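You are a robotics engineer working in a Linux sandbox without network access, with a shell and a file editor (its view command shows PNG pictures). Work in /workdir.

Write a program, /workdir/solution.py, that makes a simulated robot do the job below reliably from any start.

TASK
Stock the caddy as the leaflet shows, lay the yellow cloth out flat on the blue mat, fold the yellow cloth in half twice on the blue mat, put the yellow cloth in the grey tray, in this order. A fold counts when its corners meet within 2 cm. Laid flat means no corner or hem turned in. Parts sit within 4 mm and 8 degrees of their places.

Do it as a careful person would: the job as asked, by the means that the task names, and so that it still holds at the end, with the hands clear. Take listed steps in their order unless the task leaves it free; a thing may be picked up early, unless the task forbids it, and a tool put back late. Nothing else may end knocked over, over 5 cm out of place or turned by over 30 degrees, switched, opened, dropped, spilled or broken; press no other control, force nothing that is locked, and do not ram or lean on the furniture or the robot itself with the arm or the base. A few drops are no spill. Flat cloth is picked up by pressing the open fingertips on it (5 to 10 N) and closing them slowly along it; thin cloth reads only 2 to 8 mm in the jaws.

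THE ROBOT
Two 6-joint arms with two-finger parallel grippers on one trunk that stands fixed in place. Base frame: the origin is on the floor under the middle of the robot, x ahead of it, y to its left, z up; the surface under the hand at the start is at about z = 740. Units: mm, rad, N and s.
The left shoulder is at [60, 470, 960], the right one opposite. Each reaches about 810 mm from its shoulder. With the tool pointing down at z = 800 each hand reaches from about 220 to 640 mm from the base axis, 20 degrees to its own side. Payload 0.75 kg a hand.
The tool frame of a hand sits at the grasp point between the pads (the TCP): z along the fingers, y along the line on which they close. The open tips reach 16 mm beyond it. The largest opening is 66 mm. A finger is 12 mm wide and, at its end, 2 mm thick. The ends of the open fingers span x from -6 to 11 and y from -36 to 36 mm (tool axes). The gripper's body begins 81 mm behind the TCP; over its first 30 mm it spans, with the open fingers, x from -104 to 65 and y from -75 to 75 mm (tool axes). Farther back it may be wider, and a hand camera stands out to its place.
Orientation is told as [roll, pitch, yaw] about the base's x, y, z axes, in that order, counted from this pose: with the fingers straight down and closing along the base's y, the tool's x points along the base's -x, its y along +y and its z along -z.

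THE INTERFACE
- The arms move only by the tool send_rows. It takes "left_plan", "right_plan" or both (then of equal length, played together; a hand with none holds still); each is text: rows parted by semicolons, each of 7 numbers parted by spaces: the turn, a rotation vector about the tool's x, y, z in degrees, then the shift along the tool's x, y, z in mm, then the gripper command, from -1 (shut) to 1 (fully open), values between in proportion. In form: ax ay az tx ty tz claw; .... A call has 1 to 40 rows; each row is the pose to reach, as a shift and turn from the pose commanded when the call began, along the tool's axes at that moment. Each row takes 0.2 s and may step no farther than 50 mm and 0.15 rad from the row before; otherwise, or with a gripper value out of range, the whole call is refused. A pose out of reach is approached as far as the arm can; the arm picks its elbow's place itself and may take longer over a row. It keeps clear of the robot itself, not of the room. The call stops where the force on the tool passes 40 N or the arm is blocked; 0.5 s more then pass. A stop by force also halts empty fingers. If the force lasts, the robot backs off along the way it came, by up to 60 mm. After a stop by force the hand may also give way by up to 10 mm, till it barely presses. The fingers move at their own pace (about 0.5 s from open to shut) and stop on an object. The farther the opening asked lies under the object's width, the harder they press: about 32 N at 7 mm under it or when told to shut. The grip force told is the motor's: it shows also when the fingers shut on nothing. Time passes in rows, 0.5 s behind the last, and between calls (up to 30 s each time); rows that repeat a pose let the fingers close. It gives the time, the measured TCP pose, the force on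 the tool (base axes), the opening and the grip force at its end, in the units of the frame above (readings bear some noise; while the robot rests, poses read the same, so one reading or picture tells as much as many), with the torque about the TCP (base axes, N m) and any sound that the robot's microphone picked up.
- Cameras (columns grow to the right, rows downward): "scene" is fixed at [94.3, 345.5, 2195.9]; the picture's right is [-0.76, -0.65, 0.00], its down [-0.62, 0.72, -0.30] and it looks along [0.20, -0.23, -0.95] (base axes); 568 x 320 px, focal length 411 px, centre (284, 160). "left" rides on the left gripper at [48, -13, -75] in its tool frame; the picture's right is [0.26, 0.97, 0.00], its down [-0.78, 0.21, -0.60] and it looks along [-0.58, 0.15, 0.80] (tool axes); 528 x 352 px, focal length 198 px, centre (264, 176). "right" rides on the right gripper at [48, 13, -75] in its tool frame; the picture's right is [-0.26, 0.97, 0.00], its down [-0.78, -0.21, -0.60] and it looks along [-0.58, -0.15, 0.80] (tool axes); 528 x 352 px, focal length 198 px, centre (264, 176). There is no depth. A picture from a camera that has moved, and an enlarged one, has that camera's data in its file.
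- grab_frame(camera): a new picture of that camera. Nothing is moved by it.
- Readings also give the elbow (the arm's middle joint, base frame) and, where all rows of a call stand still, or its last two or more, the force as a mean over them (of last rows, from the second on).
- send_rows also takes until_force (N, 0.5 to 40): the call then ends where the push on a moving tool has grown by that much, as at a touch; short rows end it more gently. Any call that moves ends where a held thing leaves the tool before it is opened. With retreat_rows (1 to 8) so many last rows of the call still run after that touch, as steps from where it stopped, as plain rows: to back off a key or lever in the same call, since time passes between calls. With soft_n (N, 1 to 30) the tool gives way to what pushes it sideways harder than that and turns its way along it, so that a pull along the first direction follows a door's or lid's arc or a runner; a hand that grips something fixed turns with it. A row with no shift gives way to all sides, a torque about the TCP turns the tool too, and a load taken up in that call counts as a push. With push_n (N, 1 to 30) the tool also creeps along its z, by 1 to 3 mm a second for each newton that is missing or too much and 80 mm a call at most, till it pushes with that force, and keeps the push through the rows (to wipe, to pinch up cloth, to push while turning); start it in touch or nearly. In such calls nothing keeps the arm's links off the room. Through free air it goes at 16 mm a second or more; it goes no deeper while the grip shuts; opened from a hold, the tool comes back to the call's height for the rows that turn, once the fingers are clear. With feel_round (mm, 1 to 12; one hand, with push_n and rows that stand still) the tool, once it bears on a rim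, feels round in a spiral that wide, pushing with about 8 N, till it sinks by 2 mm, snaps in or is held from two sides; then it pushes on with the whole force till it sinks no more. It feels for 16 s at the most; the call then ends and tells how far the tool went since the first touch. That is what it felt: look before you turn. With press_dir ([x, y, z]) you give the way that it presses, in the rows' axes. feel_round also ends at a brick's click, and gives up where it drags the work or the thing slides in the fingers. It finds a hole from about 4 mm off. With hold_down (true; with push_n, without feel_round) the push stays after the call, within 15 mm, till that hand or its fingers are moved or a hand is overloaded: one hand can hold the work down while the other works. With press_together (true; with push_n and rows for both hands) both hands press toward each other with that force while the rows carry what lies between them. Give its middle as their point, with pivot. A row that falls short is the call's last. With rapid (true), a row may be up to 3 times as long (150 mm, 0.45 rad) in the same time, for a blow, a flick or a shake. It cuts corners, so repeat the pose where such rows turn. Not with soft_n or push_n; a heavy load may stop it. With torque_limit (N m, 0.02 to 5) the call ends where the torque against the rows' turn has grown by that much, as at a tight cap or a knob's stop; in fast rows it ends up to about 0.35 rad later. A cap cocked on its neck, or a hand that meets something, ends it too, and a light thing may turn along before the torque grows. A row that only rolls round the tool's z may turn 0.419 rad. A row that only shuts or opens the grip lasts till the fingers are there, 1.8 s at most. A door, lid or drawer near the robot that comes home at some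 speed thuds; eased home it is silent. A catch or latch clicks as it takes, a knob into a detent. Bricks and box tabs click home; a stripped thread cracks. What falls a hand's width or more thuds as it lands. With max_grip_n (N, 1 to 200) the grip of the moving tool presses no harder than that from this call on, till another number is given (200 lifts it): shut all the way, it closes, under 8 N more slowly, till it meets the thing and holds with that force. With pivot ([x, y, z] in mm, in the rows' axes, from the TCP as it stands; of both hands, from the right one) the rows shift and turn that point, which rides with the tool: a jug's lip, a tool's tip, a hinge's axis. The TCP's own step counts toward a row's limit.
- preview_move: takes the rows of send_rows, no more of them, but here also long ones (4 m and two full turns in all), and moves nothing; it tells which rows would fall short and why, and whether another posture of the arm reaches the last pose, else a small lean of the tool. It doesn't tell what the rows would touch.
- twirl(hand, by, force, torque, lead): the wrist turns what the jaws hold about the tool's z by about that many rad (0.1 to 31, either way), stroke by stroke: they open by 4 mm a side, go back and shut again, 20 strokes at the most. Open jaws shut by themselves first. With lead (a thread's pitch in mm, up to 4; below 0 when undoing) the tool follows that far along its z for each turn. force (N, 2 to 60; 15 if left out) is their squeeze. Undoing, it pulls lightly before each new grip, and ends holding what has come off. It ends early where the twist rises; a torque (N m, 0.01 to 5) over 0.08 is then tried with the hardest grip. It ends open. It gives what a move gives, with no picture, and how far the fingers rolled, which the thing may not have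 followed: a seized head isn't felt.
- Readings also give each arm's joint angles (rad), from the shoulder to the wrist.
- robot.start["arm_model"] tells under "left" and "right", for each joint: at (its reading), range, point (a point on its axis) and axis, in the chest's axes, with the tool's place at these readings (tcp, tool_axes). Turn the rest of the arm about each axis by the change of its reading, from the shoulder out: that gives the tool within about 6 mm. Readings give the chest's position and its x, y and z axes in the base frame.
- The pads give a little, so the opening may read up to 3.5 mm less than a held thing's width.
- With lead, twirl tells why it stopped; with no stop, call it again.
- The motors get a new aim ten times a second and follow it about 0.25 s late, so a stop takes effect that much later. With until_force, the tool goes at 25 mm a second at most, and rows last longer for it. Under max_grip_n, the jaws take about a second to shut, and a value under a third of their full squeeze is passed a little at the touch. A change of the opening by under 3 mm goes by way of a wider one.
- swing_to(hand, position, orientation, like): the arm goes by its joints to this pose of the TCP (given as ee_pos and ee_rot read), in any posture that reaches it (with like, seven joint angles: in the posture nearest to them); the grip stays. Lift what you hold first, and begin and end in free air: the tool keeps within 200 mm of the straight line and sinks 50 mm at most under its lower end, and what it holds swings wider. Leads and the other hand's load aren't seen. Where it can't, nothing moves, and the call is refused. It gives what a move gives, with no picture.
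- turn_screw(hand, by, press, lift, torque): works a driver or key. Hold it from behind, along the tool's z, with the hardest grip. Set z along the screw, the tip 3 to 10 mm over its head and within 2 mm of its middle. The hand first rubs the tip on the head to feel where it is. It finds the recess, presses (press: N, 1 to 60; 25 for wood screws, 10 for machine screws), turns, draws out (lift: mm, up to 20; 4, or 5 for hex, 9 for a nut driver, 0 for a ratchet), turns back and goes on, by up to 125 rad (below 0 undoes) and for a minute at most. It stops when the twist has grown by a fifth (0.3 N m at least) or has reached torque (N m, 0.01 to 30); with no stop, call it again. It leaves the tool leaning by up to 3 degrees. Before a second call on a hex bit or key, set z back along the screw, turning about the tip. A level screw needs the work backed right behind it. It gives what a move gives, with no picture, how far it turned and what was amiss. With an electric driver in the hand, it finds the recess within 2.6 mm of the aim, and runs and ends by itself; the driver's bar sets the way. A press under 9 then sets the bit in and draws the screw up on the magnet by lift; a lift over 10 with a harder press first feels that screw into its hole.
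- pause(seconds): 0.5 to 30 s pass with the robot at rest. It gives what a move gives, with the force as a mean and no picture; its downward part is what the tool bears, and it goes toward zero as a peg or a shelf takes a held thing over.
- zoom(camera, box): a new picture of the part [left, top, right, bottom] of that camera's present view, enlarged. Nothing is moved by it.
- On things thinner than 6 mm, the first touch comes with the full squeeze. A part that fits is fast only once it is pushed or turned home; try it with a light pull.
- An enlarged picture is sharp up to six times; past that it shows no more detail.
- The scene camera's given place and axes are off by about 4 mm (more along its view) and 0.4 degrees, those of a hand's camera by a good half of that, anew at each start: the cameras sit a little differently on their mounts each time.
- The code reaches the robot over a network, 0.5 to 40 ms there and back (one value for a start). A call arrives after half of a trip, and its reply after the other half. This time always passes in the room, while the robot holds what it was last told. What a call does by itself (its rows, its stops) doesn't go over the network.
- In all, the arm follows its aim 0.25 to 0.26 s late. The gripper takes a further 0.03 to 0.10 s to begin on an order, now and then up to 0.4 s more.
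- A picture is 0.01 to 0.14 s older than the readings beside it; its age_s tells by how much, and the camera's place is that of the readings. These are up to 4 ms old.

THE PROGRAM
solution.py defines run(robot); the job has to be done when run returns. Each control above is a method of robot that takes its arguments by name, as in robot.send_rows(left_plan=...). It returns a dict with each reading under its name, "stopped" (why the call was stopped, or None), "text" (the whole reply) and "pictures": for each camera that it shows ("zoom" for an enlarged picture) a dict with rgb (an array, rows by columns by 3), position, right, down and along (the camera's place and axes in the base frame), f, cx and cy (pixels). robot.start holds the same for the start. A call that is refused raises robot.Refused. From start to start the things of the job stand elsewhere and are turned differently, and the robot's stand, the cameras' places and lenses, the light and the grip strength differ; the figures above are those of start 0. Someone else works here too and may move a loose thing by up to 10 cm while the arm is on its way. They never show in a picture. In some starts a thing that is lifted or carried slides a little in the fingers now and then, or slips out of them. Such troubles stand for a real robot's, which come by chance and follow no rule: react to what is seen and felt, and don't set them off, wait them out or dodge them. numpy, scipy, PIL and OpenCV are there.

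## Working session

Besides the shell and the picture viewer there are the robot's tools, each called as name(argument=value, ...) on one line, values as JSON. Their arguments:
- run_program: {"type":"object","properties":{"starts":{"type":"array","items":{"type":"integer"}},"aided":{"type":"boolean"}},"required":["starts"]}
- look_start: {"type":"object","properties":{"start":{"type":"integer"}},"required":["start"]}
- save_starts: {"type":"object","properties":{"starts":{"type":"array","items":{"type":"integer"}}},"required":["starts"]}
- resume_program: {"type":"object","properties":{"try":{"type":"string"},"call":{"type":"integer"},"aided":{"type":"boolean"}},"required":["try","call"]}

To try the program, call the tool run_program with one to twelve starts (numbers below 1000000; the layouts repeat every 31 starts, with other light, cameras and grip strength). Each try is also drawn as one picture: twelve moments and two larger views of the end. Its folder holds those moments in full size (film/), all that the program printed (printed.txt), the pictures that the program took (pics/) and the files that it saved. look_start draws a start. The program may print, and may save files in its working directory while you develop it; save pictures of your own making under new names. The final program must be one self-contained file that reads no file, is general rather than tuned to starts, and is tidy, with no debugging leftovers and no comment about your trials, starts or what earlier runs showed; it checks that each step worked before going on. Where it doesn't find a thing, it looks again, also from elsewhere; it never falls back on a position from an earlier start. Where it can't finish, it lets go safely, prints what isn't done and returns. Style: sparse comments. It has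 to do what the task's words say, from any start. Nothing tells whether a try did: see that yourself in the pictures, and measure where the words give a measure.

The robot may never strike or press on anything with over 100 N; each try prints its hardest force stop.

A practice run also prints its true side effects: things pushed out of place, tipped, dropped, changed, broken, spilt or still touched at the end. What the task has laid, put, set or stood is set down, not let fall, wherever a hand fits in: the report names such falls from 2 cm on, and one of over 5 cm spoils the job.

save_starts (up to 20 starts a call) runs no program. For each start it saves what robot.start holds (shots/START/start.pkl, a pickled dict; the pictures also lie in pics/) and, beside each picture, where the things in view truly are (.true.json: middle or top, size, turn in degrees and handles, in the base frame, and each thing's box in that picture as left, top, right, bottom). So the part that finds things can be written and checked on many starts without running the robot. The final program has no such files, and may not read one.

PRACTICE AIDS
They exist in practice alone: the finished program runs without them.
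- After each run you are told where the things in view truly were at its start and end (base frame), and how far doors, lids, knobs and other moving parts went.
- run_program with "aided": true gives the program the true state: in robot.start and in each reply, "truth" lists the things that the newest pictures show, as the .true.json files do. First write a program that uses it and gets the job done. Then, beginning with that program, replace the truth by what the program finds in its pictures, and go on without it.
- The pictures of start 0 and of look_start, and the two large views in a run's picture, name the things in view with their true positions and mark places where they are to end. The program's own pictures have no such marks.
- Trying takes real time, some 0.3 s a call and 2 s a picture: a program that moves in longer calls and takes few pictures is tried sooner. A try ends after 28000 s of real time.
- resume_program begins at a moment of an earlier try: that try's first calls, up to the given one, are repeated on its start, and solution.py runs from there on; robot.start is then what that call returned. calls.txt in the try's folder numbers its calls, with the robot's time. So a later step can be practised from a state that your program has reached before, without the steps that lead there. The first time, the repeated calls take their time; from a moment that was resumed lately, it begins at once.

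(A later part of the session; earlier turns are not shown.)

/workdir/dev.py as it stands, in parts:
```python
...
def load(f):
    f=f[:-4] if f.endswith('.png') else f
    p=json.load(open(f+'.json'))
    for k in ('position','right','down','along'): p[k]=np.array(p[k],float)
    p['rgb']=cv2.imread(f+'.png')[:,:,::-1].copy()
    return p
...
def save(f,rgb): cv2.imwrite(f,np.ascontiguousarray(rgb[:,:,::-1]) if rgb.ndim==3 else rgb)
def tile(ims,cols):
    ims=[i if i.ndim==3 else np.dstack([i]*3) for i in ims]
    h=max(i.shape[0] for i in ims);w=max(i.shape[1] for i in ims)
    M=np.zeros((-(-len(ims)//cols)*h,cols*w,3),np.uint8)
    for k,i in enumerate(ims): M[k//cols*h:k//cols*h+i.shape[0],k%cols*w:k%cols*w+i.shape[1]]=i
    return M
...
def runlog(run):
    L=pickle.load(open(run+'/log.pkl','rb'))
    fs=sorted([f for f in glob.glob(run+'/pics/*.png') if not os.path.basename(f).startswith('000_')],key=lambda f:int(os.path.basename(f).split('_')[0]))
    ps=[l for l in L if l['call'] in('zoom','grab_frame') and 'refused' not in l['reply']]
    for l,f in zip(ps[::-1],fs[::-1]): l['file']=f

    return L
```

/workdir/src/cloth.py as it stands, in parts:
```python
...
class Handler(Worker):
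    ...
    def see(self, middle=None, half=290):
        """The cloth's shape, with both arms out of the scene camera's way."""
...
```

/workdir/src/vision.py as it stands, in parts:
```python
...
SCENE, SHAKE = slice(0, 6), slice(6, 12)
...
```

View /workdir/v/a.png

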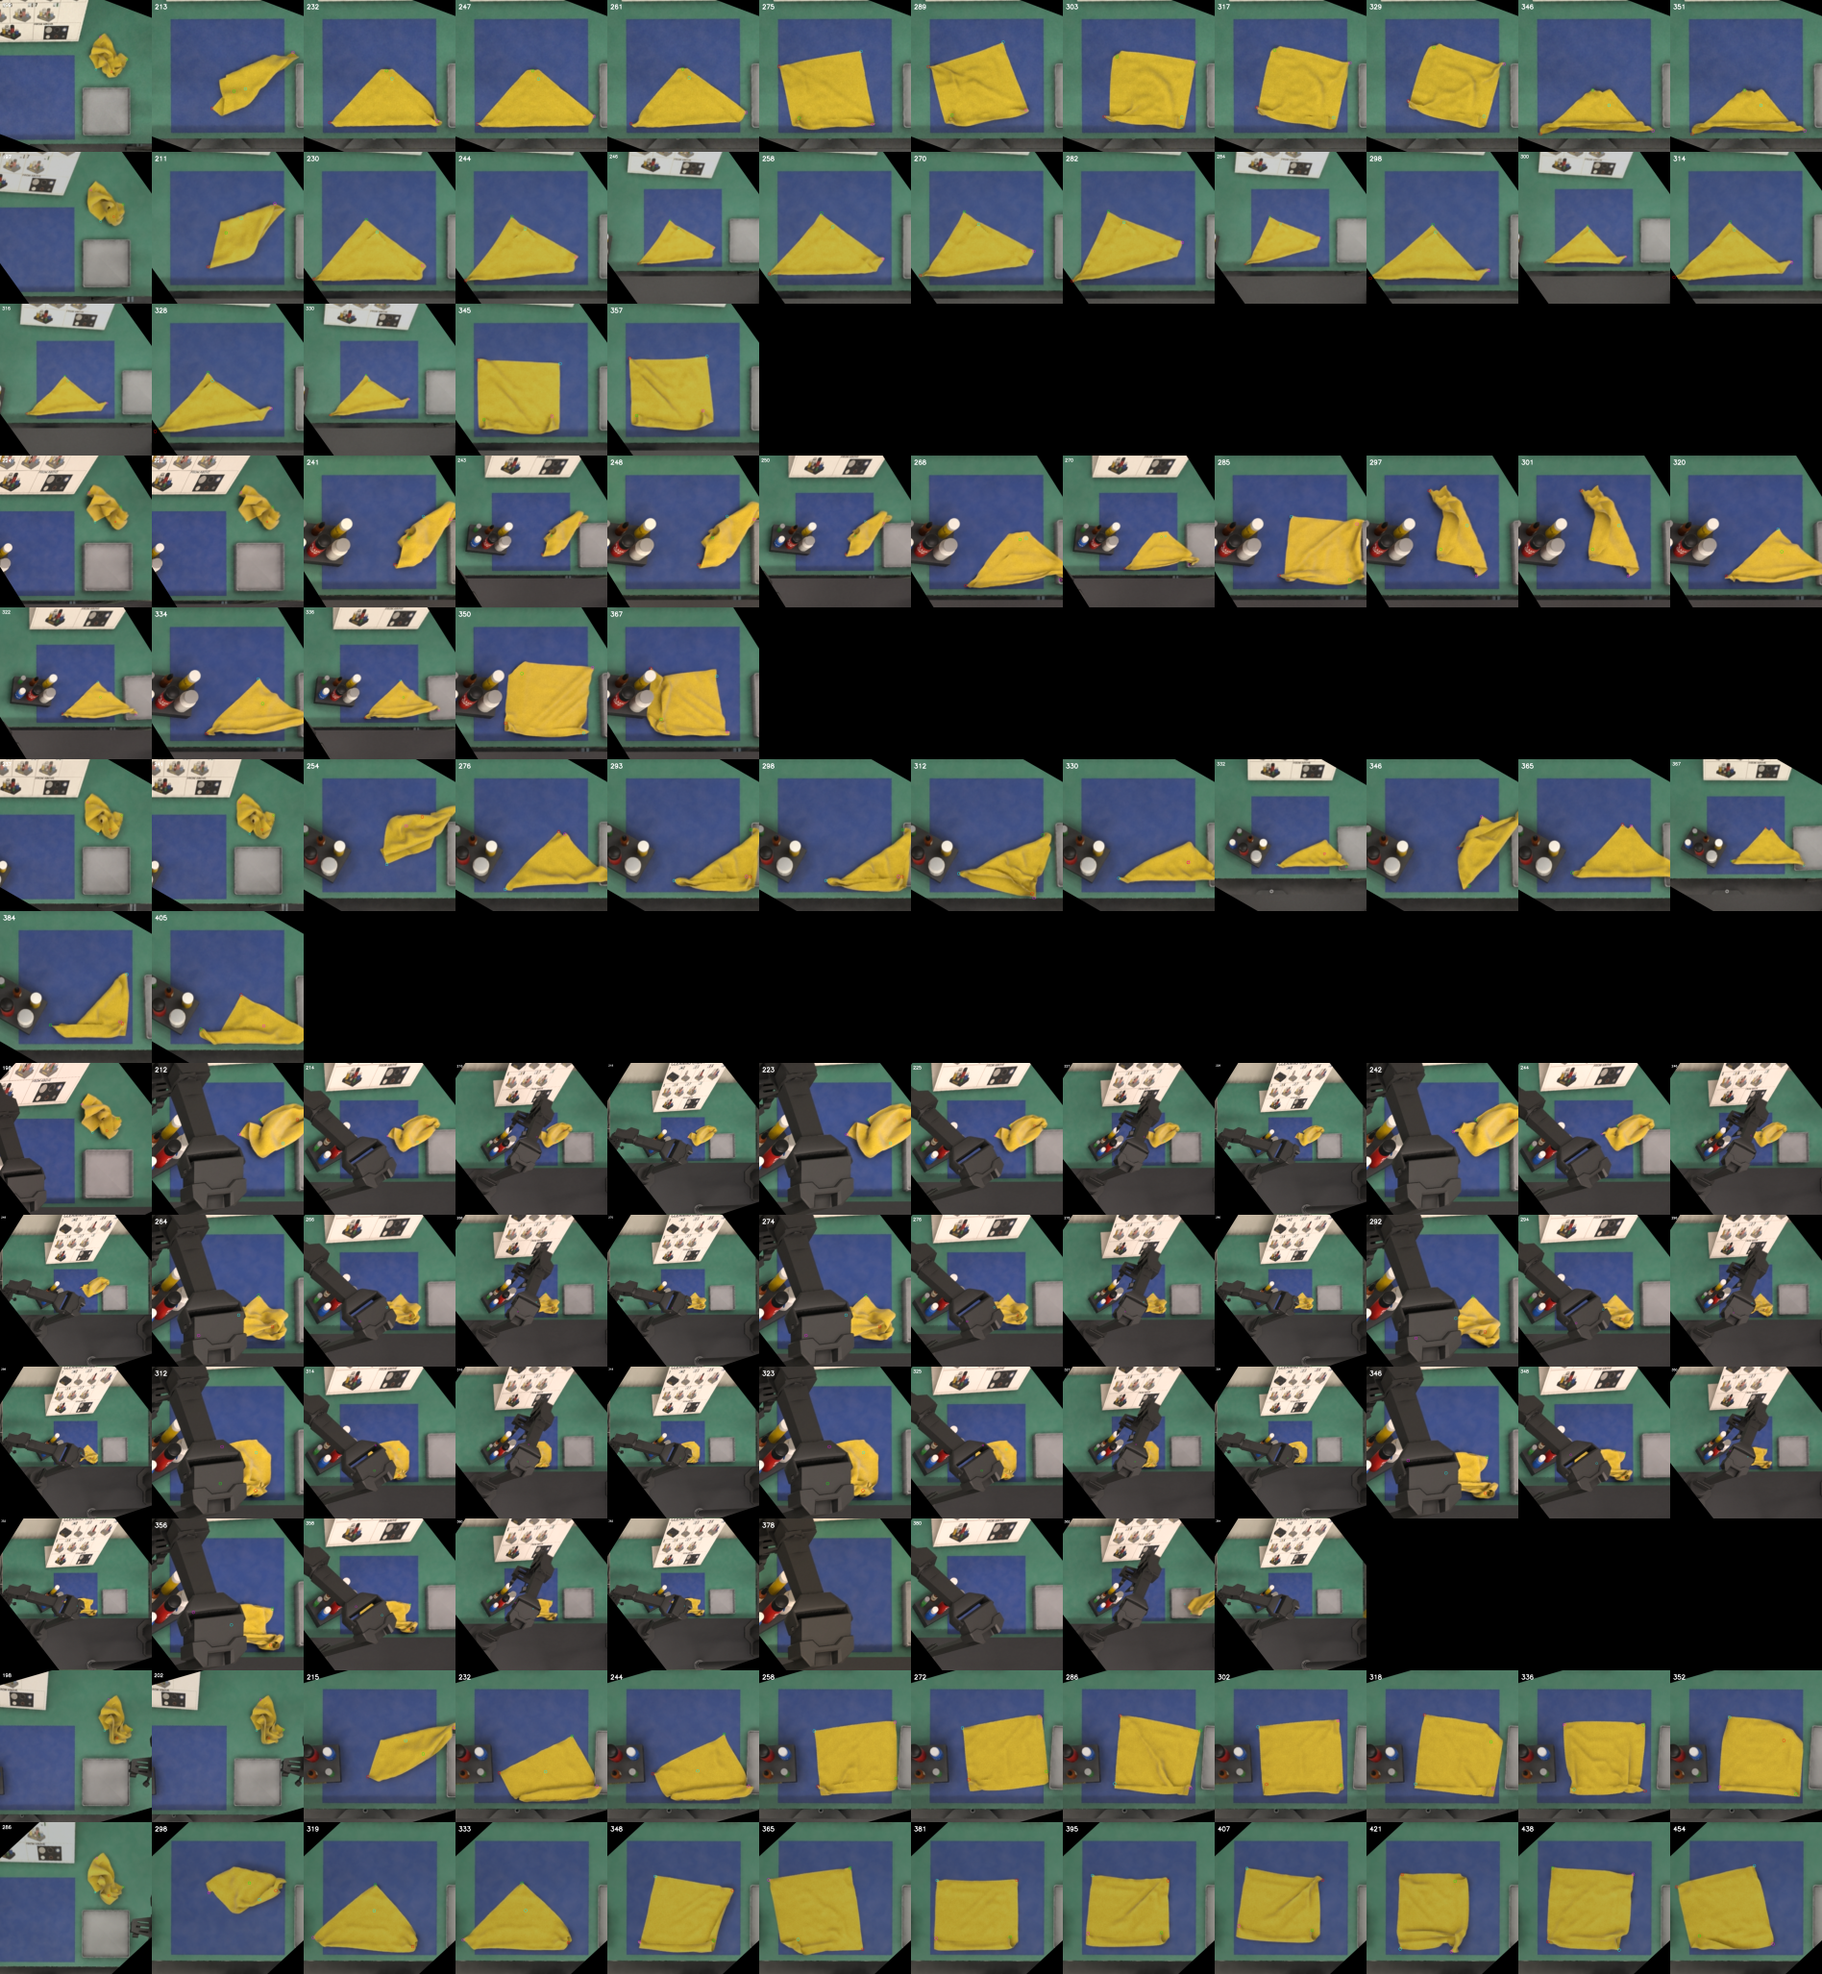

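```bash
cd /workdir && cat runs/031_start15/notes.txt | cut -c1-170 | grep -v 'fit .* \(flux\|lacq\|swab\|solder\)' | head -60; python3 - <<'P'
from dev import *
for r in (13,15,5):
    L=runlog(f'runs/031_start{r}');print(r,json.load(open(f'runs/031_start{r}/pics/000_scene.json'))['position'])
    for k in (0,1,2,5,12,190,196,210):
        if k<len(L) and 'left_joint angles' in L[k]['reply']: print(k,L[k]['reply']['left_joint angles'],L[k]['reply']['left_elbow'],L[k]['reply']['left_ee_pos'])
for r in glob.glob('runs/031*'):
    for k,l in enumerate(runlog(r)):
        if l['reply'].get('stopped') or 'out of reach' in l['reply'].get('text',''): print(r,k+1,(l['reply']['stopped'] or l['reply']['text'])[:130])
print([json.load(open(f'shots/{i}/pics/000_scene.json'))['position'] for i in range(20)])
P
```

```text
[4] search blue mat [422.   8.] 0.00 0.77 405
[4] fit blue mat scene 138 / 138 rms 0.07 y 0.60 d [ 0.5   0.37 -0.    0.    0.   -0.46]
[6] fit blue mat left 133 / 138 rms 0.16 y 2.09 d [ 3.13  2.98  0.    0.    0.   -0.06]
[8] fit blue mat left 125 / 130 rms 0.08 y 1.33 d [ 0.58 -0.88 -0.    0.   -0.    0.08]
[10] fit blue mat left 114 / 126 rms 0.15 y 0.54 d [-0.06 -0.23 -0.   -0.    0.   -0.03]
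[12] fit blue mat left 113 / 117 rms 0.09 y 0.65 d [-0.01  0.29  0.    0.   -0.   -0.02]
[19] search grey tray [ 356. -328.] 0.00 0.86 1771
[19] fit grey tray scene 168 / 172 rms 0.57 y 0.79 d [-0.09 -2.1  -0.    0.   -0.   -0.66]
[19] fit grey tray left 57 / 172 rms 0.27 y 0.28 d [ 0.01 -0.1   0.    0.    0.    0.09]
[19] fit grey tray left 56 / 58 rms 0.40 y 3.72 d [ 0.02 -4.45  0.    0.   -0.   -0.2 ]
[19] fit grey tray scene 156 / 172 rms 0.45 y 1.11 d [-0.08 -0.19  0.    0.   -0.    0.08]
[19] search leaflet [792.   0.] 5.73 0.91 2195
[19] search caddy [362. 320.] -70.00 1.71 412
[19] fit caddy left 198 / 198 rms 0.12 y 0.80 d [ 1.84 -2.14 -0.14  0.01 -0.13  1.54]
[19] fit caddy scene 328 / 334 rms 0.20 y 0.60 d [ 0.23 -0.56 -0.06 -0.02 -0.01 -0.01]
[19] fit caddy left 233 / 242 rms 0.41 y 1.59 d [-0.71  0.83  0.09  0.03  0.07 -0.04]
[19] fit caddy left 63 / 86 rms 0.13 y 0.88 d [-0.06  0.06  0.14 -0.03  0.01  0.  ]
[19] fit caddy left 221 / 233 rms 0.19 y 0.35 d [-0.02 -0.05  0.08  0.03  0.   -0.  ]
[19] search alcohol dispenser [ 899. -637.] 0.00 0.84 6432
[19] fit alcohol dispenser left 56 / 91 rms 0.59 y 0.70 d [ 3.12  1.18  0.02 -0.    0.   -0.  ]
[19] fit alcohol dispenser left 63 / 103 rms 0.80 y 0.52 d [-0.12  0.68  0.01 -0.    0.   -0.  ]
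[19] search flux remover can [527. 173.] 0.00 0.84 176
[19] fit flux remover can left 110 / 117 rms 0.47 y 0.65 d [-1.48  3.55 -0.02  0.01  0.01 -0.  ]
[19] fit flux remover can left 74 / 83 rms 0.35 y 1.32 d [ 0.13 -0.19  0.06  0.01  0.03 -0.  ]
[19] fit flux remover can scene 115 / 124 rms 0.36 y 0.46 d [ 0.01  0.22 -0.   -0.02 -0.01  0.  ]
[19] fit flux remover can left 102 / 116 rms 0.41 y 1.29 d [ 0.12  0.39  0.01 -0.01 -0.    0.  ]
[19] fit flux remover can left 56 / 56 rms 0.23 y 1.42 d [ 0.17  0.21  0.03  0.01 -0.01 -0.  ]
[19] fit flux remover can left 127 / 129 rms 0.35 y 0.85 d [ 0.08  0.04  0.03 -0.    0.    0.  ]
[19] search lacquer bottle [512. 266.] 0.00 0.91 172
[19] fit lacquer bottle left 46 / 91 rms 0.43 y 0.81 d [ 0.06  5.41 -0.01  0.    0.   -0.  ]
[19] fit lacquer bottle left 103 / 110 rms 0.55 y 5.09 d [-1.58 -2.35  0.2   0.03 -0.04 -0.  ]
[19] fit lacquer bottle scene 78 / 101 rms 0.33 y 1.85 d [-0.1  -0.39 -0.04  0.   -0.    0.  ]
[19] fit lacquer bottle left 101 / 108 rms 0.29 y 1.42 d [-0.16 -0.37 -0.11  0.02 -0.01  0.  ]
[19] fit lacquer bottle left 89 / 92 rms 0.30 y 0.34 d [ 0.01 -0.02 -0.03 -0.   -0.01 -0.  ]
[19] fit lacquer bottle left 67 / 70 rms 0.35 y 2.02 d [ 0.14 -0.39  0.02 -0.   -0.    0.  ]
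[19] fit lacquer bottle scene 24 / 25 rms 0.44 y 0.34 d [ 0.01 -0.   -0.   -0.   -0.   -0.  ]
[19] search swab tube [644. 332.] 0.00 0.97 3061
[19] fit swab tube left 86 / 86 rms 0.18 y 0.27 d [ 0.12 -0.29 -0.01  0.02  0.01  0.  ]
[19] fit swab tube left 40 / 40 rms 0.14 y 0.49 d [-0.01 -0.16  0.03 -0.01  0.01  0.  ]
[19] fit swab tube left 128 / 128 rms 0.19 y 0.38 d [ 0.05  0.04 -0.03  0.   -0.01 -0.  ]
[19] fit swab tube scene 124 / 124 rms 0.13 y 0.47 d [-0.01  0.01  0.01  0.   -0.   -0.  ]
[19] fit swab tube left 128 / 128 rms 0.25 y 0.94 d [-0.03  0.15 -0.01  0.02 -0.01 -0.  ]
[19] fit swab tube left 130 / 130 rms 0.25 y 0.66 d [-0.03  0.07  0.    0.01 -0.   -0.  ]
[19] fit swab tube left 49 / 49 rms 0.17 y 1.08 d [-0.01  0.09  0.04  0.01 -0.01  0.  ]
[19] fit swab tube scene 124 / 124 rms 0.17 y 0.36 d [ 0.03 -0.01 -0.    0.    0.    0.  ]
[19] search flux bottle [455. 596.] 0.00 0.45 156
[19] fit flux bottle left 42 / 42 rms 0.23 y 0.76 d [ 3.81  3.11 -0.02  0.   -0.    0.  ]
[19] fit flux bottle left 29 / 29 rms 0.17 y 1.88 d [ 0.71 -0.52  0.09 -0.   -0.    0.  ]
[19] fit flux bottle scene 102 / 116 rms 0.52 y 0.41 d [-0.13 -0.   -0.01  0.01 -0.01  0.  ]
[19] search solder tube [485. 326.] 0.00 0.91 64
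[19] fit solder tube left 84 / 104 rms 0.46 y 0.37 d [ 1.68  0.43 -0.03  0.02  0.    0.  ]
[19] fit solder tube left 91 / 108 rms 0.48 y 0.48 d [ 0.12  0.1  -0.05 -0.01 -0.01 -0.  ]
[19] fit solder tube left 99 / 105 rms 0.32 y 0.69 d [ 0.1   0.13 -0.    0.   -0.01 -0.  ]
[19] fit solder tube scene 102 / 104 rms 0.47 y 0.35 d [0.01 0.06 0.   0.   0.   0.  ]
[19] fit solder tube left 90 / 108 rms 0.39 y 0.66 d [ 0.    0.13  0.01  0.01 -0.   -0.  ]
[19] fit solder tube left 104 / 111 rms 0.47 y 1.10 d [ 0.05  0.17  0.03 -0.   -0.01 -0.  ]
[19] fit solder tube scene 99 / 104 rms 0.46 y 0.55 d [ 0.02  0.02 -0.    0.01 -0.    0.  ]
[19] ===== alcohol dispenser 29.30
[19] best alcohol dispenser -inf
[19] real 61.35 cpu 12.53
13 [-213.4, 879.8, 1863.8]
0 [0.571, 0.044, 0.0, 1.614, -0.002, 1.497, 0.567] [121.0, 431.1, 1257.0] [370.5, 271.3, 1031.2]
1 [0.571, 0.044, 0.0, 1.614, -0.002, 1.497, 0.567] [121.0, 431.1, 1257.0] [370.6, 271.3, 1031.5]
2 [0.571, 0.044, 0.0, 1.611, -0.002, 1.497, 0.567] [121.0, 431.1, 1257.0] [370.9, 271.4, 1032.1]
12 [0.478, 0.574, 0.0, 0.768, 0.056, 1.74, 0.29] [249.0, 372.0, 1178.9] [513.8, 222.1, 1048.4]
196 [-0.129, -0.176, 0.0, 2.009, 0.051, 1.293, -0.012] [65.9, 471.0, 1266.2] [358.1, 498.8, 988.9]
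210 [-0.127, -0.173, 0.0, 2.009, 0.051, 1.29, -0.012] [67.0, 471.0, 1265.9] [358.9, 498.4, 987.7]
15 [167.4, 169.9, 1913.9]
0 [0.771, 0.384, 0.0, 1.375, 0.003, 1.4, 0.766] [180.1, 353.1, 1216.0] [388.4, 149.8, 960.1]
1 [0.771, 0.384, 0.0, 1.375, 0.003, 1.4, 0.766] [180.1, 353.1, 1216.0] [388.3, 149.9, 960.0]
2 [0.771, 0.384, 0.0, 1.377, 0.005, 1.4, 0.766] [180.1, 353.1, 1216.0] [388.3, 150.2, 959.6]
12 [0.476, 0.63, 0.0, 0.593, 0.031, 1.887, 0.255] [260.1, 367.2, 1167.1] [513.1, 229.1, 1069.5]
5 [213.6, 83.6, 1887.5]
0 [0.909, 0.298, 0.0, 1.316, 0.0, 1.545, 0.904] [149.0, 356.1, 1229.1] [331.3, 121.8, 1016.5]
1 [0.909, 0.298, 0.0, 1.316, 0.0, 1.545, 0.904] [149.0, 356.1, 1229.1] [331.3, 121.8, 1016.6]
2 [0.909, 0.298, 0.0, 1.314, 0.0, 1.545, 0.904] [149.0, 356.1, 1229.1] [331.4, 121.7, 1016.9]
12 [0.503, 0.613, 0.0, 0.707, -0.002, 1.766, 0.323] [254.2, 363.1, 1171.0] [518.3, 218.2, 1046.3]
190 [-0.553, -0.148, 0.0, 1.84, 0.012, 1.417, 0.009] [72.0, 478.1, 1266.1] [332.6, 635.7, 1029.8]
210 [-0.094, -0.185, 0.0, 2.011, 0.0, 1.283, 0.023] [63.0, 470.0, 1266.1] [358.6, 498.3, 990.7]
runs/031_start12 319 stopped in row 5 (left hand): the force on the tool passed its limit at 40 N (the readings are from after the stop); the commanded
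runs/031_start12 375 stopped in row 4 (left hand): the force on the tool passed its limit at 40 N (the readings are from after the stop); the commanded
runs/031_start12 391 stopped in row 2 (left hand): the held thing left the tool; the commanded pose is now the measured one
runs/031_start12 413 stopped in row 3 (right hand): the held thing left the tool; the commanded pose is now the measured one
runs/031_start5 95 stopped in row 3 (left hand): the force on the tool passed its limit at 40 N (the readings are from after the stop); the commanded
runs/031_start5 220 stopped in row 2 (left hand): the held thing left the tool; the commanded pose is now the measured one
runs/031_start5 238 stopped in row 3 (left hand): the force on the tool passed its limit at 40 N (the readings are from after the stop); the commanded
runs/031_start5 255 stopped in row 2 (left hand): the force on the tool passed its limit at 40 N (the readings are from after the stop); the commanded
runs/031_start5 266 stopped in row 7 (right hand): the held thing left the tool; the commanded pose is now the measured one
runs/031_start5 295 stopped in row 5 (left hand): the held thing left the tool; the commanded pose is now the measured one
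runs/031_start5 311 stopped in row 5 (right hand): the held thing left the tool; the commanded pose is now the measured one
runs/031_start5 356 stopped in row 5 (left hand): the held thing left the tool; the commanded pose is now the measured one
runs/031_start10 256 stopped in row 4 (right hand): the held thing left the tool; the commanded pose is now the measured one
runs/031_start10 276 stopped in row 4 (left hand): the held thing left the tool; the commanded pose is now the measured one
runs/031_start10 340 stopped in row 6 (left hand): the held thing left the tool; the commanded pose is now the measured one
runs/031_start10 372 stopped in row 5 (right hand): the held thing left the tool; the commanded pose is now the measured one
runs/031_start1 306 stopped in row 5 (right hand): the held thing left the tool; the commanded pose is now the measured one
runs/031_start1 327 stopped in row 2 (left hand): the held thing left the tool; the commanded pose is now the measured one
runs/031_start1 339 stopped in row 2 (left hand): the force on the tool passed its limit at 40 N (the readings are from after the stop); the commanded
runs/031_start1 389 stopped in row 7 (right hand): the held thing left the tool; the commanded pose is now the measured one
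runs/031_start15 7 time_s: 13.7
left_ee_pos: [328.3, 146.8, 1133.6]
left_ee_rot: [-0.038, 0.18, -1.046]
left_contact_force: [4.7, -5.6, 3.1]
left_wri
runs/031_start17 229 stopped in row 1 (right hand): the force on the tool passed its limit at 50 N (the readings are from after the stop); the commande
runs/031_start17 238 stopped in row 2 (left hand): the held thing left the tool; the commanded pose is now the measured one
runs/031_start17 249 stopped in row 3 (right hand): the held thing left the tool; the commanded pose is now the measured one
runs/031_start17 254 stopped in row 28 (right hand): the force on the tool passed its limit at 43 N (the readings are from after the stop); the command
runs/031_start17 266 stopped in row 6 (left hand): the held thing left the tool; the commanded pose is now the measured one
runs/031_start13 255 stopped in row 5 (left hand): the held thing left the tool; the commanded pose is now the measured one
runs/031_start13 286 stopped in row 6 (right hand): the held thing left the tool; the commanded pose is now the measured one
runs/031_start14 217 stopped in row 7 (right hand): the held thing left the tool; the commanded pose is now the measured one
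runs/031_start14 238 stopped in row 7 (left hand): the held thing left the tool; the commanded pose is now the measured one
runs/031_start14 264 stopped in row 6 (left hand): the force on the tool passed its limit at 41 N (the readings are from after the stop); the commanded
runs/031_start14 276 stopped in row 4 (left hand): the force on the tool passed its limit at 40 N (the readings are from after the stop); the commanded
runs/031_start14 308 stopped in row 7 (left hand): the held thing left the tool; the commanded pose is now the measured one
runs/031_start14 322 stopped in row 3 (left hand): the force on the tool passed its limit at 40 N (the readings are from after the stop); the commanded
runs/031_start14 336 stopped in row 6 (right hand): the held thing left the tool; the commanded pose is now the measured one
[[94.3, 345.5, 2195.9], [187.4, -237.5, 1923.4], [219.7, -312.2, 1860.4], [77.2, 234.4, 1930.5], [204.0, 92.5, 1967.3], [213.6, 83.6, 1887.5], [-269.6, 841.1, 1988.6], [45.7, 41.3, 1950.0], [195.6, 668.2, 1704.6], [193.7, 294.1, 1956.8], [10.9, 593.1, 1798.2], [205.2, 51.3, 1984.8], [157.2, 158.5, 1963.5], [-213.4, 879.8, 1863.8], [81.5, 339.8, 2204.7], [167.4, 169.9, 1913.9], [-148.3, -41.5, 2273.5], [184.5, -108.9, 1976.8], [176.8, 41.6, 1866.3], [167.1, 160.9, 2022.4]]
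```

```bash
cd /workdir && sed -n '/===== flatten/,$p' runs/031_start5/notes.txt | grep -v -e steer -e lies -e '^ ' | cut -c1-150 | head -75; python3 - <<'P'
from dev import *
L=runlog('runs/031_start5')
for k in list(range(235,241))+list(range(263,268)):
    l=L[k-1];r=l['reply']
    if 'left_ee_pos' in r: print(k,len(l['args'].get('left_plan','').split(';')),r['left_ee_pos'],r['left_contact_force'],r['left_finger_gap'],r['right_ee_pos'],r['right_contact_force'],r['right_finger_gap'],(r['stopped'] or '')[:60])
P
```

```text
[197] ===== flatten 222.30
[199] cloth [[ 543 -354  741] [ 599 -426  754] [ 703 -302  741] [ 554 -282  741]] 0.26 789.00 area 143.87 [ 72  92 162 150]
[199] pairs [(np.float64(0.06), 203, False), (np.float64(0.05), 178, False), (np.float64(0.05), 168, False)]
[201] unmoved 3.2793
[205] press right [3.5  2.23 3.54] [-6.6 -1.4  8.1] 5.40
[207] pinched [2.4]
[213] cloth [[ 312   64  743] [ 371  -11  743] [ 504 -213  745] [ 379  -50  743]] 0.34 775.00 area 158.21 [133  96 241 205]
[213] pairs [(np.float64(0.1), 340, False), (np.float64(0.1), 335, False), (np.float64(0.1), 328, False)]
[213] plan 7.53 [('left', [313.0, 49.0], 0, 0, 38), ('right', [489.0, -219.0], -25, 17, 38)]
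[215] unmoved 1.91
[216] unmoved 1.3693
[219] press left [0.81 1.97 3.38] [-6.2 10.7 15.9] 5.38
[219] press right [-0.08  2.22 -0.67] [ 1.8  2.3 10. ] 1.34
[221] pinched [1.4, 2.2]
[227] stretch 378.00 [0.97 6.06 2.76 5.6  7.8 ]
[232] cloth [[ 264  180  747] [ 441  -13  760] [ 269 -187  767] [ 414  -32  748]] 0.56 767.00 area 209.68 [260 262 244 213]
[232] pairs [(np.float64(0.09), 377, False), (np.float64(0.0), 377, True), (np.float64(0.0), 377, True)]
[232] plan 0.97 [('left', [265.0, 161.0], 0, 0, 38), ('right', [263.0, -190.0], 0, 0, 38)]
[234] unmoved 3.6936
[235] unmoved 3.2793
[237] press left [0.72 0.33 3.47] [-2.2  4.3 22.3] 5.47
[237] press right [ 0.07 -1.5   0.73] [-0.6 -2.7 14.7] 2.73
[239] pinched [1.9, 1.6]
[242] stretch 378.00 [-3.56  0.16]
[247] cloth [[ 259  195  756] [ 441    5  761] [ 285 -205  751] [ 413  -14  747]] 0.59 761.00 area 214.03 [260 263 262 229]
[247] pairs [(np.float64(0.14), 248, True), (np.float64(0.1), 397, False), (np.float64(0.1), 245, True)]
[247] plan 2.02 [('left', [261.0, 176.0], 0, 0, 38), ('right', [428.0, 16.0], 0, 11, 58)]
[249] unmoved 4.775
[250] unmoved 3.82
[254] press left [-0.07  0.67  3.41] [-2.2  5.5 24.7] 5.41
[254] press right [4.45 3.   1.6 ] [-3.2 -5.7  8.2] 3.54
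[256] pinched [1.9, 0.0]
[261] cloth [[ 260  189  744] [ 447   11  761] [ 298 -205  747] [ 417  -10  750]] 0.58 761.00 area 212.83 [254 258 263 228]
[261] pairs [(np.float64(0.1), 274, True), (np.float64(0.1), 393, False), (np.float64(0.09), 251, True)]
[261] plan 3.92 [('left', [429.0, 16.0], -8, 11, 66), ('right', [297.0, -189.0], 0, 0, 52)]
[265] press left [ 3.21 -4.15  5.42] [-6.4  7.2 10.1] 7.40
[265] press right [-0.07 -0.43  0.83] [-5.1 -6.5 12.9] 2.83
[267] pinched [2.2, 0.8]
[270] stretch 268.36 [ 0.06 11.9 ]
[275] cloth [[ 456  202  743] [ 279  132  769] [ 257 -118  776] [ 508  -78  745]] 0.84 776.00 area 258.39 [285 192 252 256]
[275] pairs [(np.float64(0.7), 279, True), (np.float64(0.48), 251, True), (np.float64(0.16), 276, True)]
[275] plan 5.36 [('left', [449.0, 189.0], 0, 0, 38), ('right', [497.0, -68.0], 8, 17, 38)]
[277] unmoved 0.955
[278] unmoved 1.91
[282] press left [0.81 0.37 4.  ] [-2.9  1.  12.3] 6.00
[282] press right [2.72 4.74 1.68] [-5.6 -6.7  8.7] 3.63
[284] pinched [2.2, 0.0]
[289] cloth [[ 455  210  743] [ 289  129  766] [ 307 -123  773] [ 539  -45  745]] 0.80 773.00 area 252.94 [269 186 253 246]
[289] pairs [(np.float64(0.93), 260, True), (np.float64(0.35), 247, True), (np.float64(0.1), 366, False)]
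[289] plan 10.80 [('left', [447.0, 189.0], 0, 0, 48), ('right', [521.0, -37.0], 25, 28, 48)]
[294] press left [-0.16 -0.8   2.84] [-4.1  3.  14.8] 4.84
[294] press right [2.85 6.08 1.79] [-6.5 -6.7  7.1] 3.68
[296] pinched [2.4, 2.2]
[298] stretch 248.53 [14.38]
[303] cloth [[ 284  128  765] [ 489   84  765] [ 472 -185  743] [ 282 -137  745]] 0.81 766.00 area 254.49 [266 209 271 195]
[303] pairs [(np.float64(0.25), 255, True), (np.float64(0.15), 268, True), (np.float64(0.13), 280, True)]
[303] plan 3.52 [('left', [492.0, 64.0], 0, 11, 58), ('right', [466.0, -174.0], 0, 0, 38)]
[305] unmoved 4.6486
[306] unmoved 0.955
[310] press left [ 3.49 -4.17  5.67] [-5.7  5.3  9. ] 7.63
[310] press right [-0.55 -0.64 -0.87] [-3.3 -2.7  9.7] 1.13
[312] pinched [0.0, 1.9]
[317] cloth [[ 316  126  771] [ 512   64  765] [ 468 -193  743] [ 281 -137  745]] 0.82 771.00 area 255.91 [267 205 262 195]
[317] pairs [(np.float64(0.19), 242, True), (np.float64(0.19), 268, True), (np.float64(0.1), 265, True)]
[317] plan 4.96 [('left', [503.0, 44.0], -8, 17, 66), ('right', [459.0, -177.0], 0, 0, 48)]
[322] press left [ 3.62 -6.45  5.74] [-3.7  3.6  9.1] 7.65
[322] press right [0.18 1.52 0.02] [-4.8 -3.5 11.3] 2.02
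[324] pinched [0.0, 1.9]
[329] cloth [[ 338  127  771] [ 521   39  765] [ 464 -201  754] [ 285 -132  745]] 0.78 771.00 area 249.57 [266 203 247 192]
[329] pairs [(np.float64(0.11), 256, True), (np.float64(0.1), 354, False), (np.float64(0.09), 267, True)]
[329] plan 1.68 [('left', [331.0, 103.0], 0, 0, 62), ('right', [451.0, -177.0], 0, 0, 58)]
[334] press left [ 1.8  -2.46  4.45] [-3.6  4.2 13.5] 6.45
[334] press right [1.07 1.07 0.  ] [-5.3 -3.1 11.9] 2.00
[336] pinched [2.4, 2.2]
[341] stretch 360.12 [ 1.31  5.62  9.37 17.8 ]
236 2 [265.4, 153.0, 788.6] [1.7, -1.8, 1.9] 38.1 [268.4, -185.9, 789.4] [1.0, 0.0, 1.9] 38.1 
237 4 [265.8, 157.7, 757.2] [-2.2, 4.3, 22.3] 38.1 [264.2, -190.1, 757.5] [-0.6, -2.7, 14.7] 38.1 
238 9 [260.7, 156.3, 757.3] [2.9, -1.6, -1.5] 21.6 [257.5, -188.7, 757.3] [-1.4, -0.6, 7.4] 24.3 stopped in row 3 (left hand): the force on the tool passed i
239 2 [266.4, 158.0, 773.5] [-0.3, 0.0, -3.4] 1.9 [263.6, -187.2, 778.2] [0.0, 0.2, -4.4] 1.6 
240 15 [481.7, 174.2, 1080.8] [-5.9, 4.8, -2.3] 1.6 [480.6, -174.1, 1086.4] [-3.0, -2.1, -1.7] 1.6 
263 2 [420.1, 5.6, 788.0] [-3.7, 5.9, 2.4] 65.9 [299.2, -185.5, 791.7] [0.0, 0.8, 1.8] 65.9 
264 4 [427.2, 7.3, 759.8] [-6.2, 7.2, 8.9] 65.9 [297.7, -188.5, 757.7] [-4.0, -4.4, 9.8] 65.3 
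265 2 [428.1, 6.4, 759.7] [-6.4, 7.2, 10.1] 65.9 [297.9, -188.4, 757.6] [-5.1, -6.5, 12.9] 65.1 
266 9 [431.2, 5.0, 760.0] [4.6, -7.8, 3.5] 6.5 [306.5, -188.1, 757.4] [1.1, 1.8, -0.8] 11.9 stopped in row 7 (right hand): the held thing left the tool;
267 2 [422.3, 9.7, 777.2] [6.7, -8.9, -3.4] 2.2 [298.2, -190.2, 775.1] [2.3, 2.6, -3.6] 0.8 
```

```bash
cd /workdir
python3 - <<'P'
from dev import *
fs=['17/top_286','17/top_302','17/top_318','17/top_336','1/top_365','1/top_381','1/top_395','1/top_421','14/top_345','14/top_357','5/top_275','5/top_303']
ims=[]
for f in fs:
    t=cv2.imread('runs/031_start'+f+'.png')[:,:,::-1];m=(t[...,0].astype(int)-t[...,2]>90);y,x=[int(np.clip(np.median(c),180,len(t)-180)) for c in np.nonzero(m)]
    g=t[y-180:y+180,x-180:x+180].astype(float);g=np.clip((g-np.median(t[m],0)*.45)*1.9,0,255)
    ims.append(cv2.resize(g.astype(np.uint8),(450,450)))
save('v/a.png',tile(ims,4))
P
grep -h -A0 ' cloth ' runs/031_start{17,1}/notes.txt | cut -c1-140
```

```text
[198] cloth [[ 564 -477  741] [ 603 -545  754] [ 743 -439  741] [ 600 -420  741]] 0.26 793.00 area 142.12 [ 67  79 176 144]
--
[202] cloth [[ 564 -477  741] [ 603 -545  754] [ 743 -439  741] [ 600 -420  741]] 0.26 793.00 area 142.11 [ 67  79 176 144]
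--
[215] cloth [[ 323  -47  754] [ 401 -237  742] [ 490 -344  740] [ 446 -177  743]] 0.39 786.00 area 173.56 [179 205 139 172]
--
[232] cloth [[ 336   22  743] [ 462 -227  743] [ 289 -312  761] [ 340 -136  744]] 0.62 779.00 area 221.57 [159 279 193 184]
--
[244] cloth [[ 333   16  745] [ 469 -228  743] [ 290 -311  761] [ 343 -137  744]] 0.61 780.00 area 219.81 [154 280 198 182]
--
[258] cloth [[ 290  -28  770] [ 317 -296  744] [ 510 -293  754] [ 480  -16  743]] 0.78 770.00 area 250.85 [192 270 193 278]
--
[272] cloth [[ 313  -25  766] [ 341 -291  743] [ 529 -269  757] [ 490   -4  743]] 0.80 766.00 area 252.53 [179 268 189 268]
--
[286] cloth [[ 532  -23  749] [ 481 -298  741] [ 284 -265  771] [ 299   -5  744]] 0.80 771.00 area 253.46 [233 279 201 261]
--
[302] cloth [[ 297   -5  751] [ 294 -260  760] [ 515 -250  756] [ 494   23  743]] 0.83 762.00 area 257.89 [199 255 221 275]
--
[318] cloth [[ 535  -26  744] [ 442 -254  743] [ 283 -261  764] [ 298    4  745]] 0.84 764.00 area 260.15 [239 246 160 267]
--
[336] cloth [[ 274 -262  743] [ 500 -256  766] [ 501   14  755] [ 279  -18  763]] 0.80 766.00 area 252.30 [244 227 271 224]
--
[352] cloth [[ 447 -217  743] [ 263 -258  770] [ 288    2  756] [ 527  -31  756]] 0.82 770.00 area 256.43 [202 190 262 241]
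--
[286] cloth [[ 585 -394  740] [ 624 -461  751] [ 758 -338  741] [ 600 -331  741]] 0.28 794.00 area 148.96 [ 64  78 182 158]
--
[298] cloth [[ 499 -207  745] [ 525 -117  743] [ 492   21  743] [ 468 -151  743]] 0.33 786.00 area 161.17 [ 64  93 142 174]
--
[319] cloth [[ 307 -156  743] [ 519  -28  744] [ 338  184  741] [ 430  -24  743]] 0.62 769.00 area 220.66 [180 247 279 228]
--
[333] cloth [[ 321 -169  743] [ 525  -10  743] [ 330  190  746] [ 431  -23  743]] 0.64 766.00 area 223.49 [182 258 280 236]
--
[348] cloth [[ 499 -211  766] [ 328 -147  756] [ 323  106  759] [ 548   52  749]] 0.78 767.00 area 248.59 [269 182 254 231]
--
[365] cloth [[ 298 -137  743] [ 577  -94  745] [ 536  184  746] [ 332   83  750]] 0.93 760.00 area 273.75 [223 282 281 227]
--
[381] cloth [[ 535 -145  747] [ 340 -122  744] [ 335  131  755] [ 534  127  748]] 0.82 760.00 area 257.72 [273 196 254 199]
--
[395] cloth [[ 533 -143  755] [ 355 -120  743] [ 352  130  755] [ 551  115  748]] 0.80 759.00 area 251.71 [259 179 251 199]
--
[407] cloth [[ 535 -153  754] [ 363 -116  743] [ 378  133  755] [ 575  106  748]] 0.78 765.00 area 248.84 [263 176 250 198]
--
[421] cloth [[554  94 755] [531 -86 744] [290 -73 767] [299 101 748]] 0.73 771.00 area 242.60 [255 182 242 176]
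--
[438] cloth [[ 324  115  743] [ 576   99  753] [ 555 -176  750] [ 296 -128  743]] 0.90 766.00 area 269.43 [245 252 276 263]
--
[454] cloth [[ 512  195  743] [ 344  116  755] [ 316 -135  755] [ 584  -71  743]] 0.90 766.00 area 269.31 [276 186 253 275]
```

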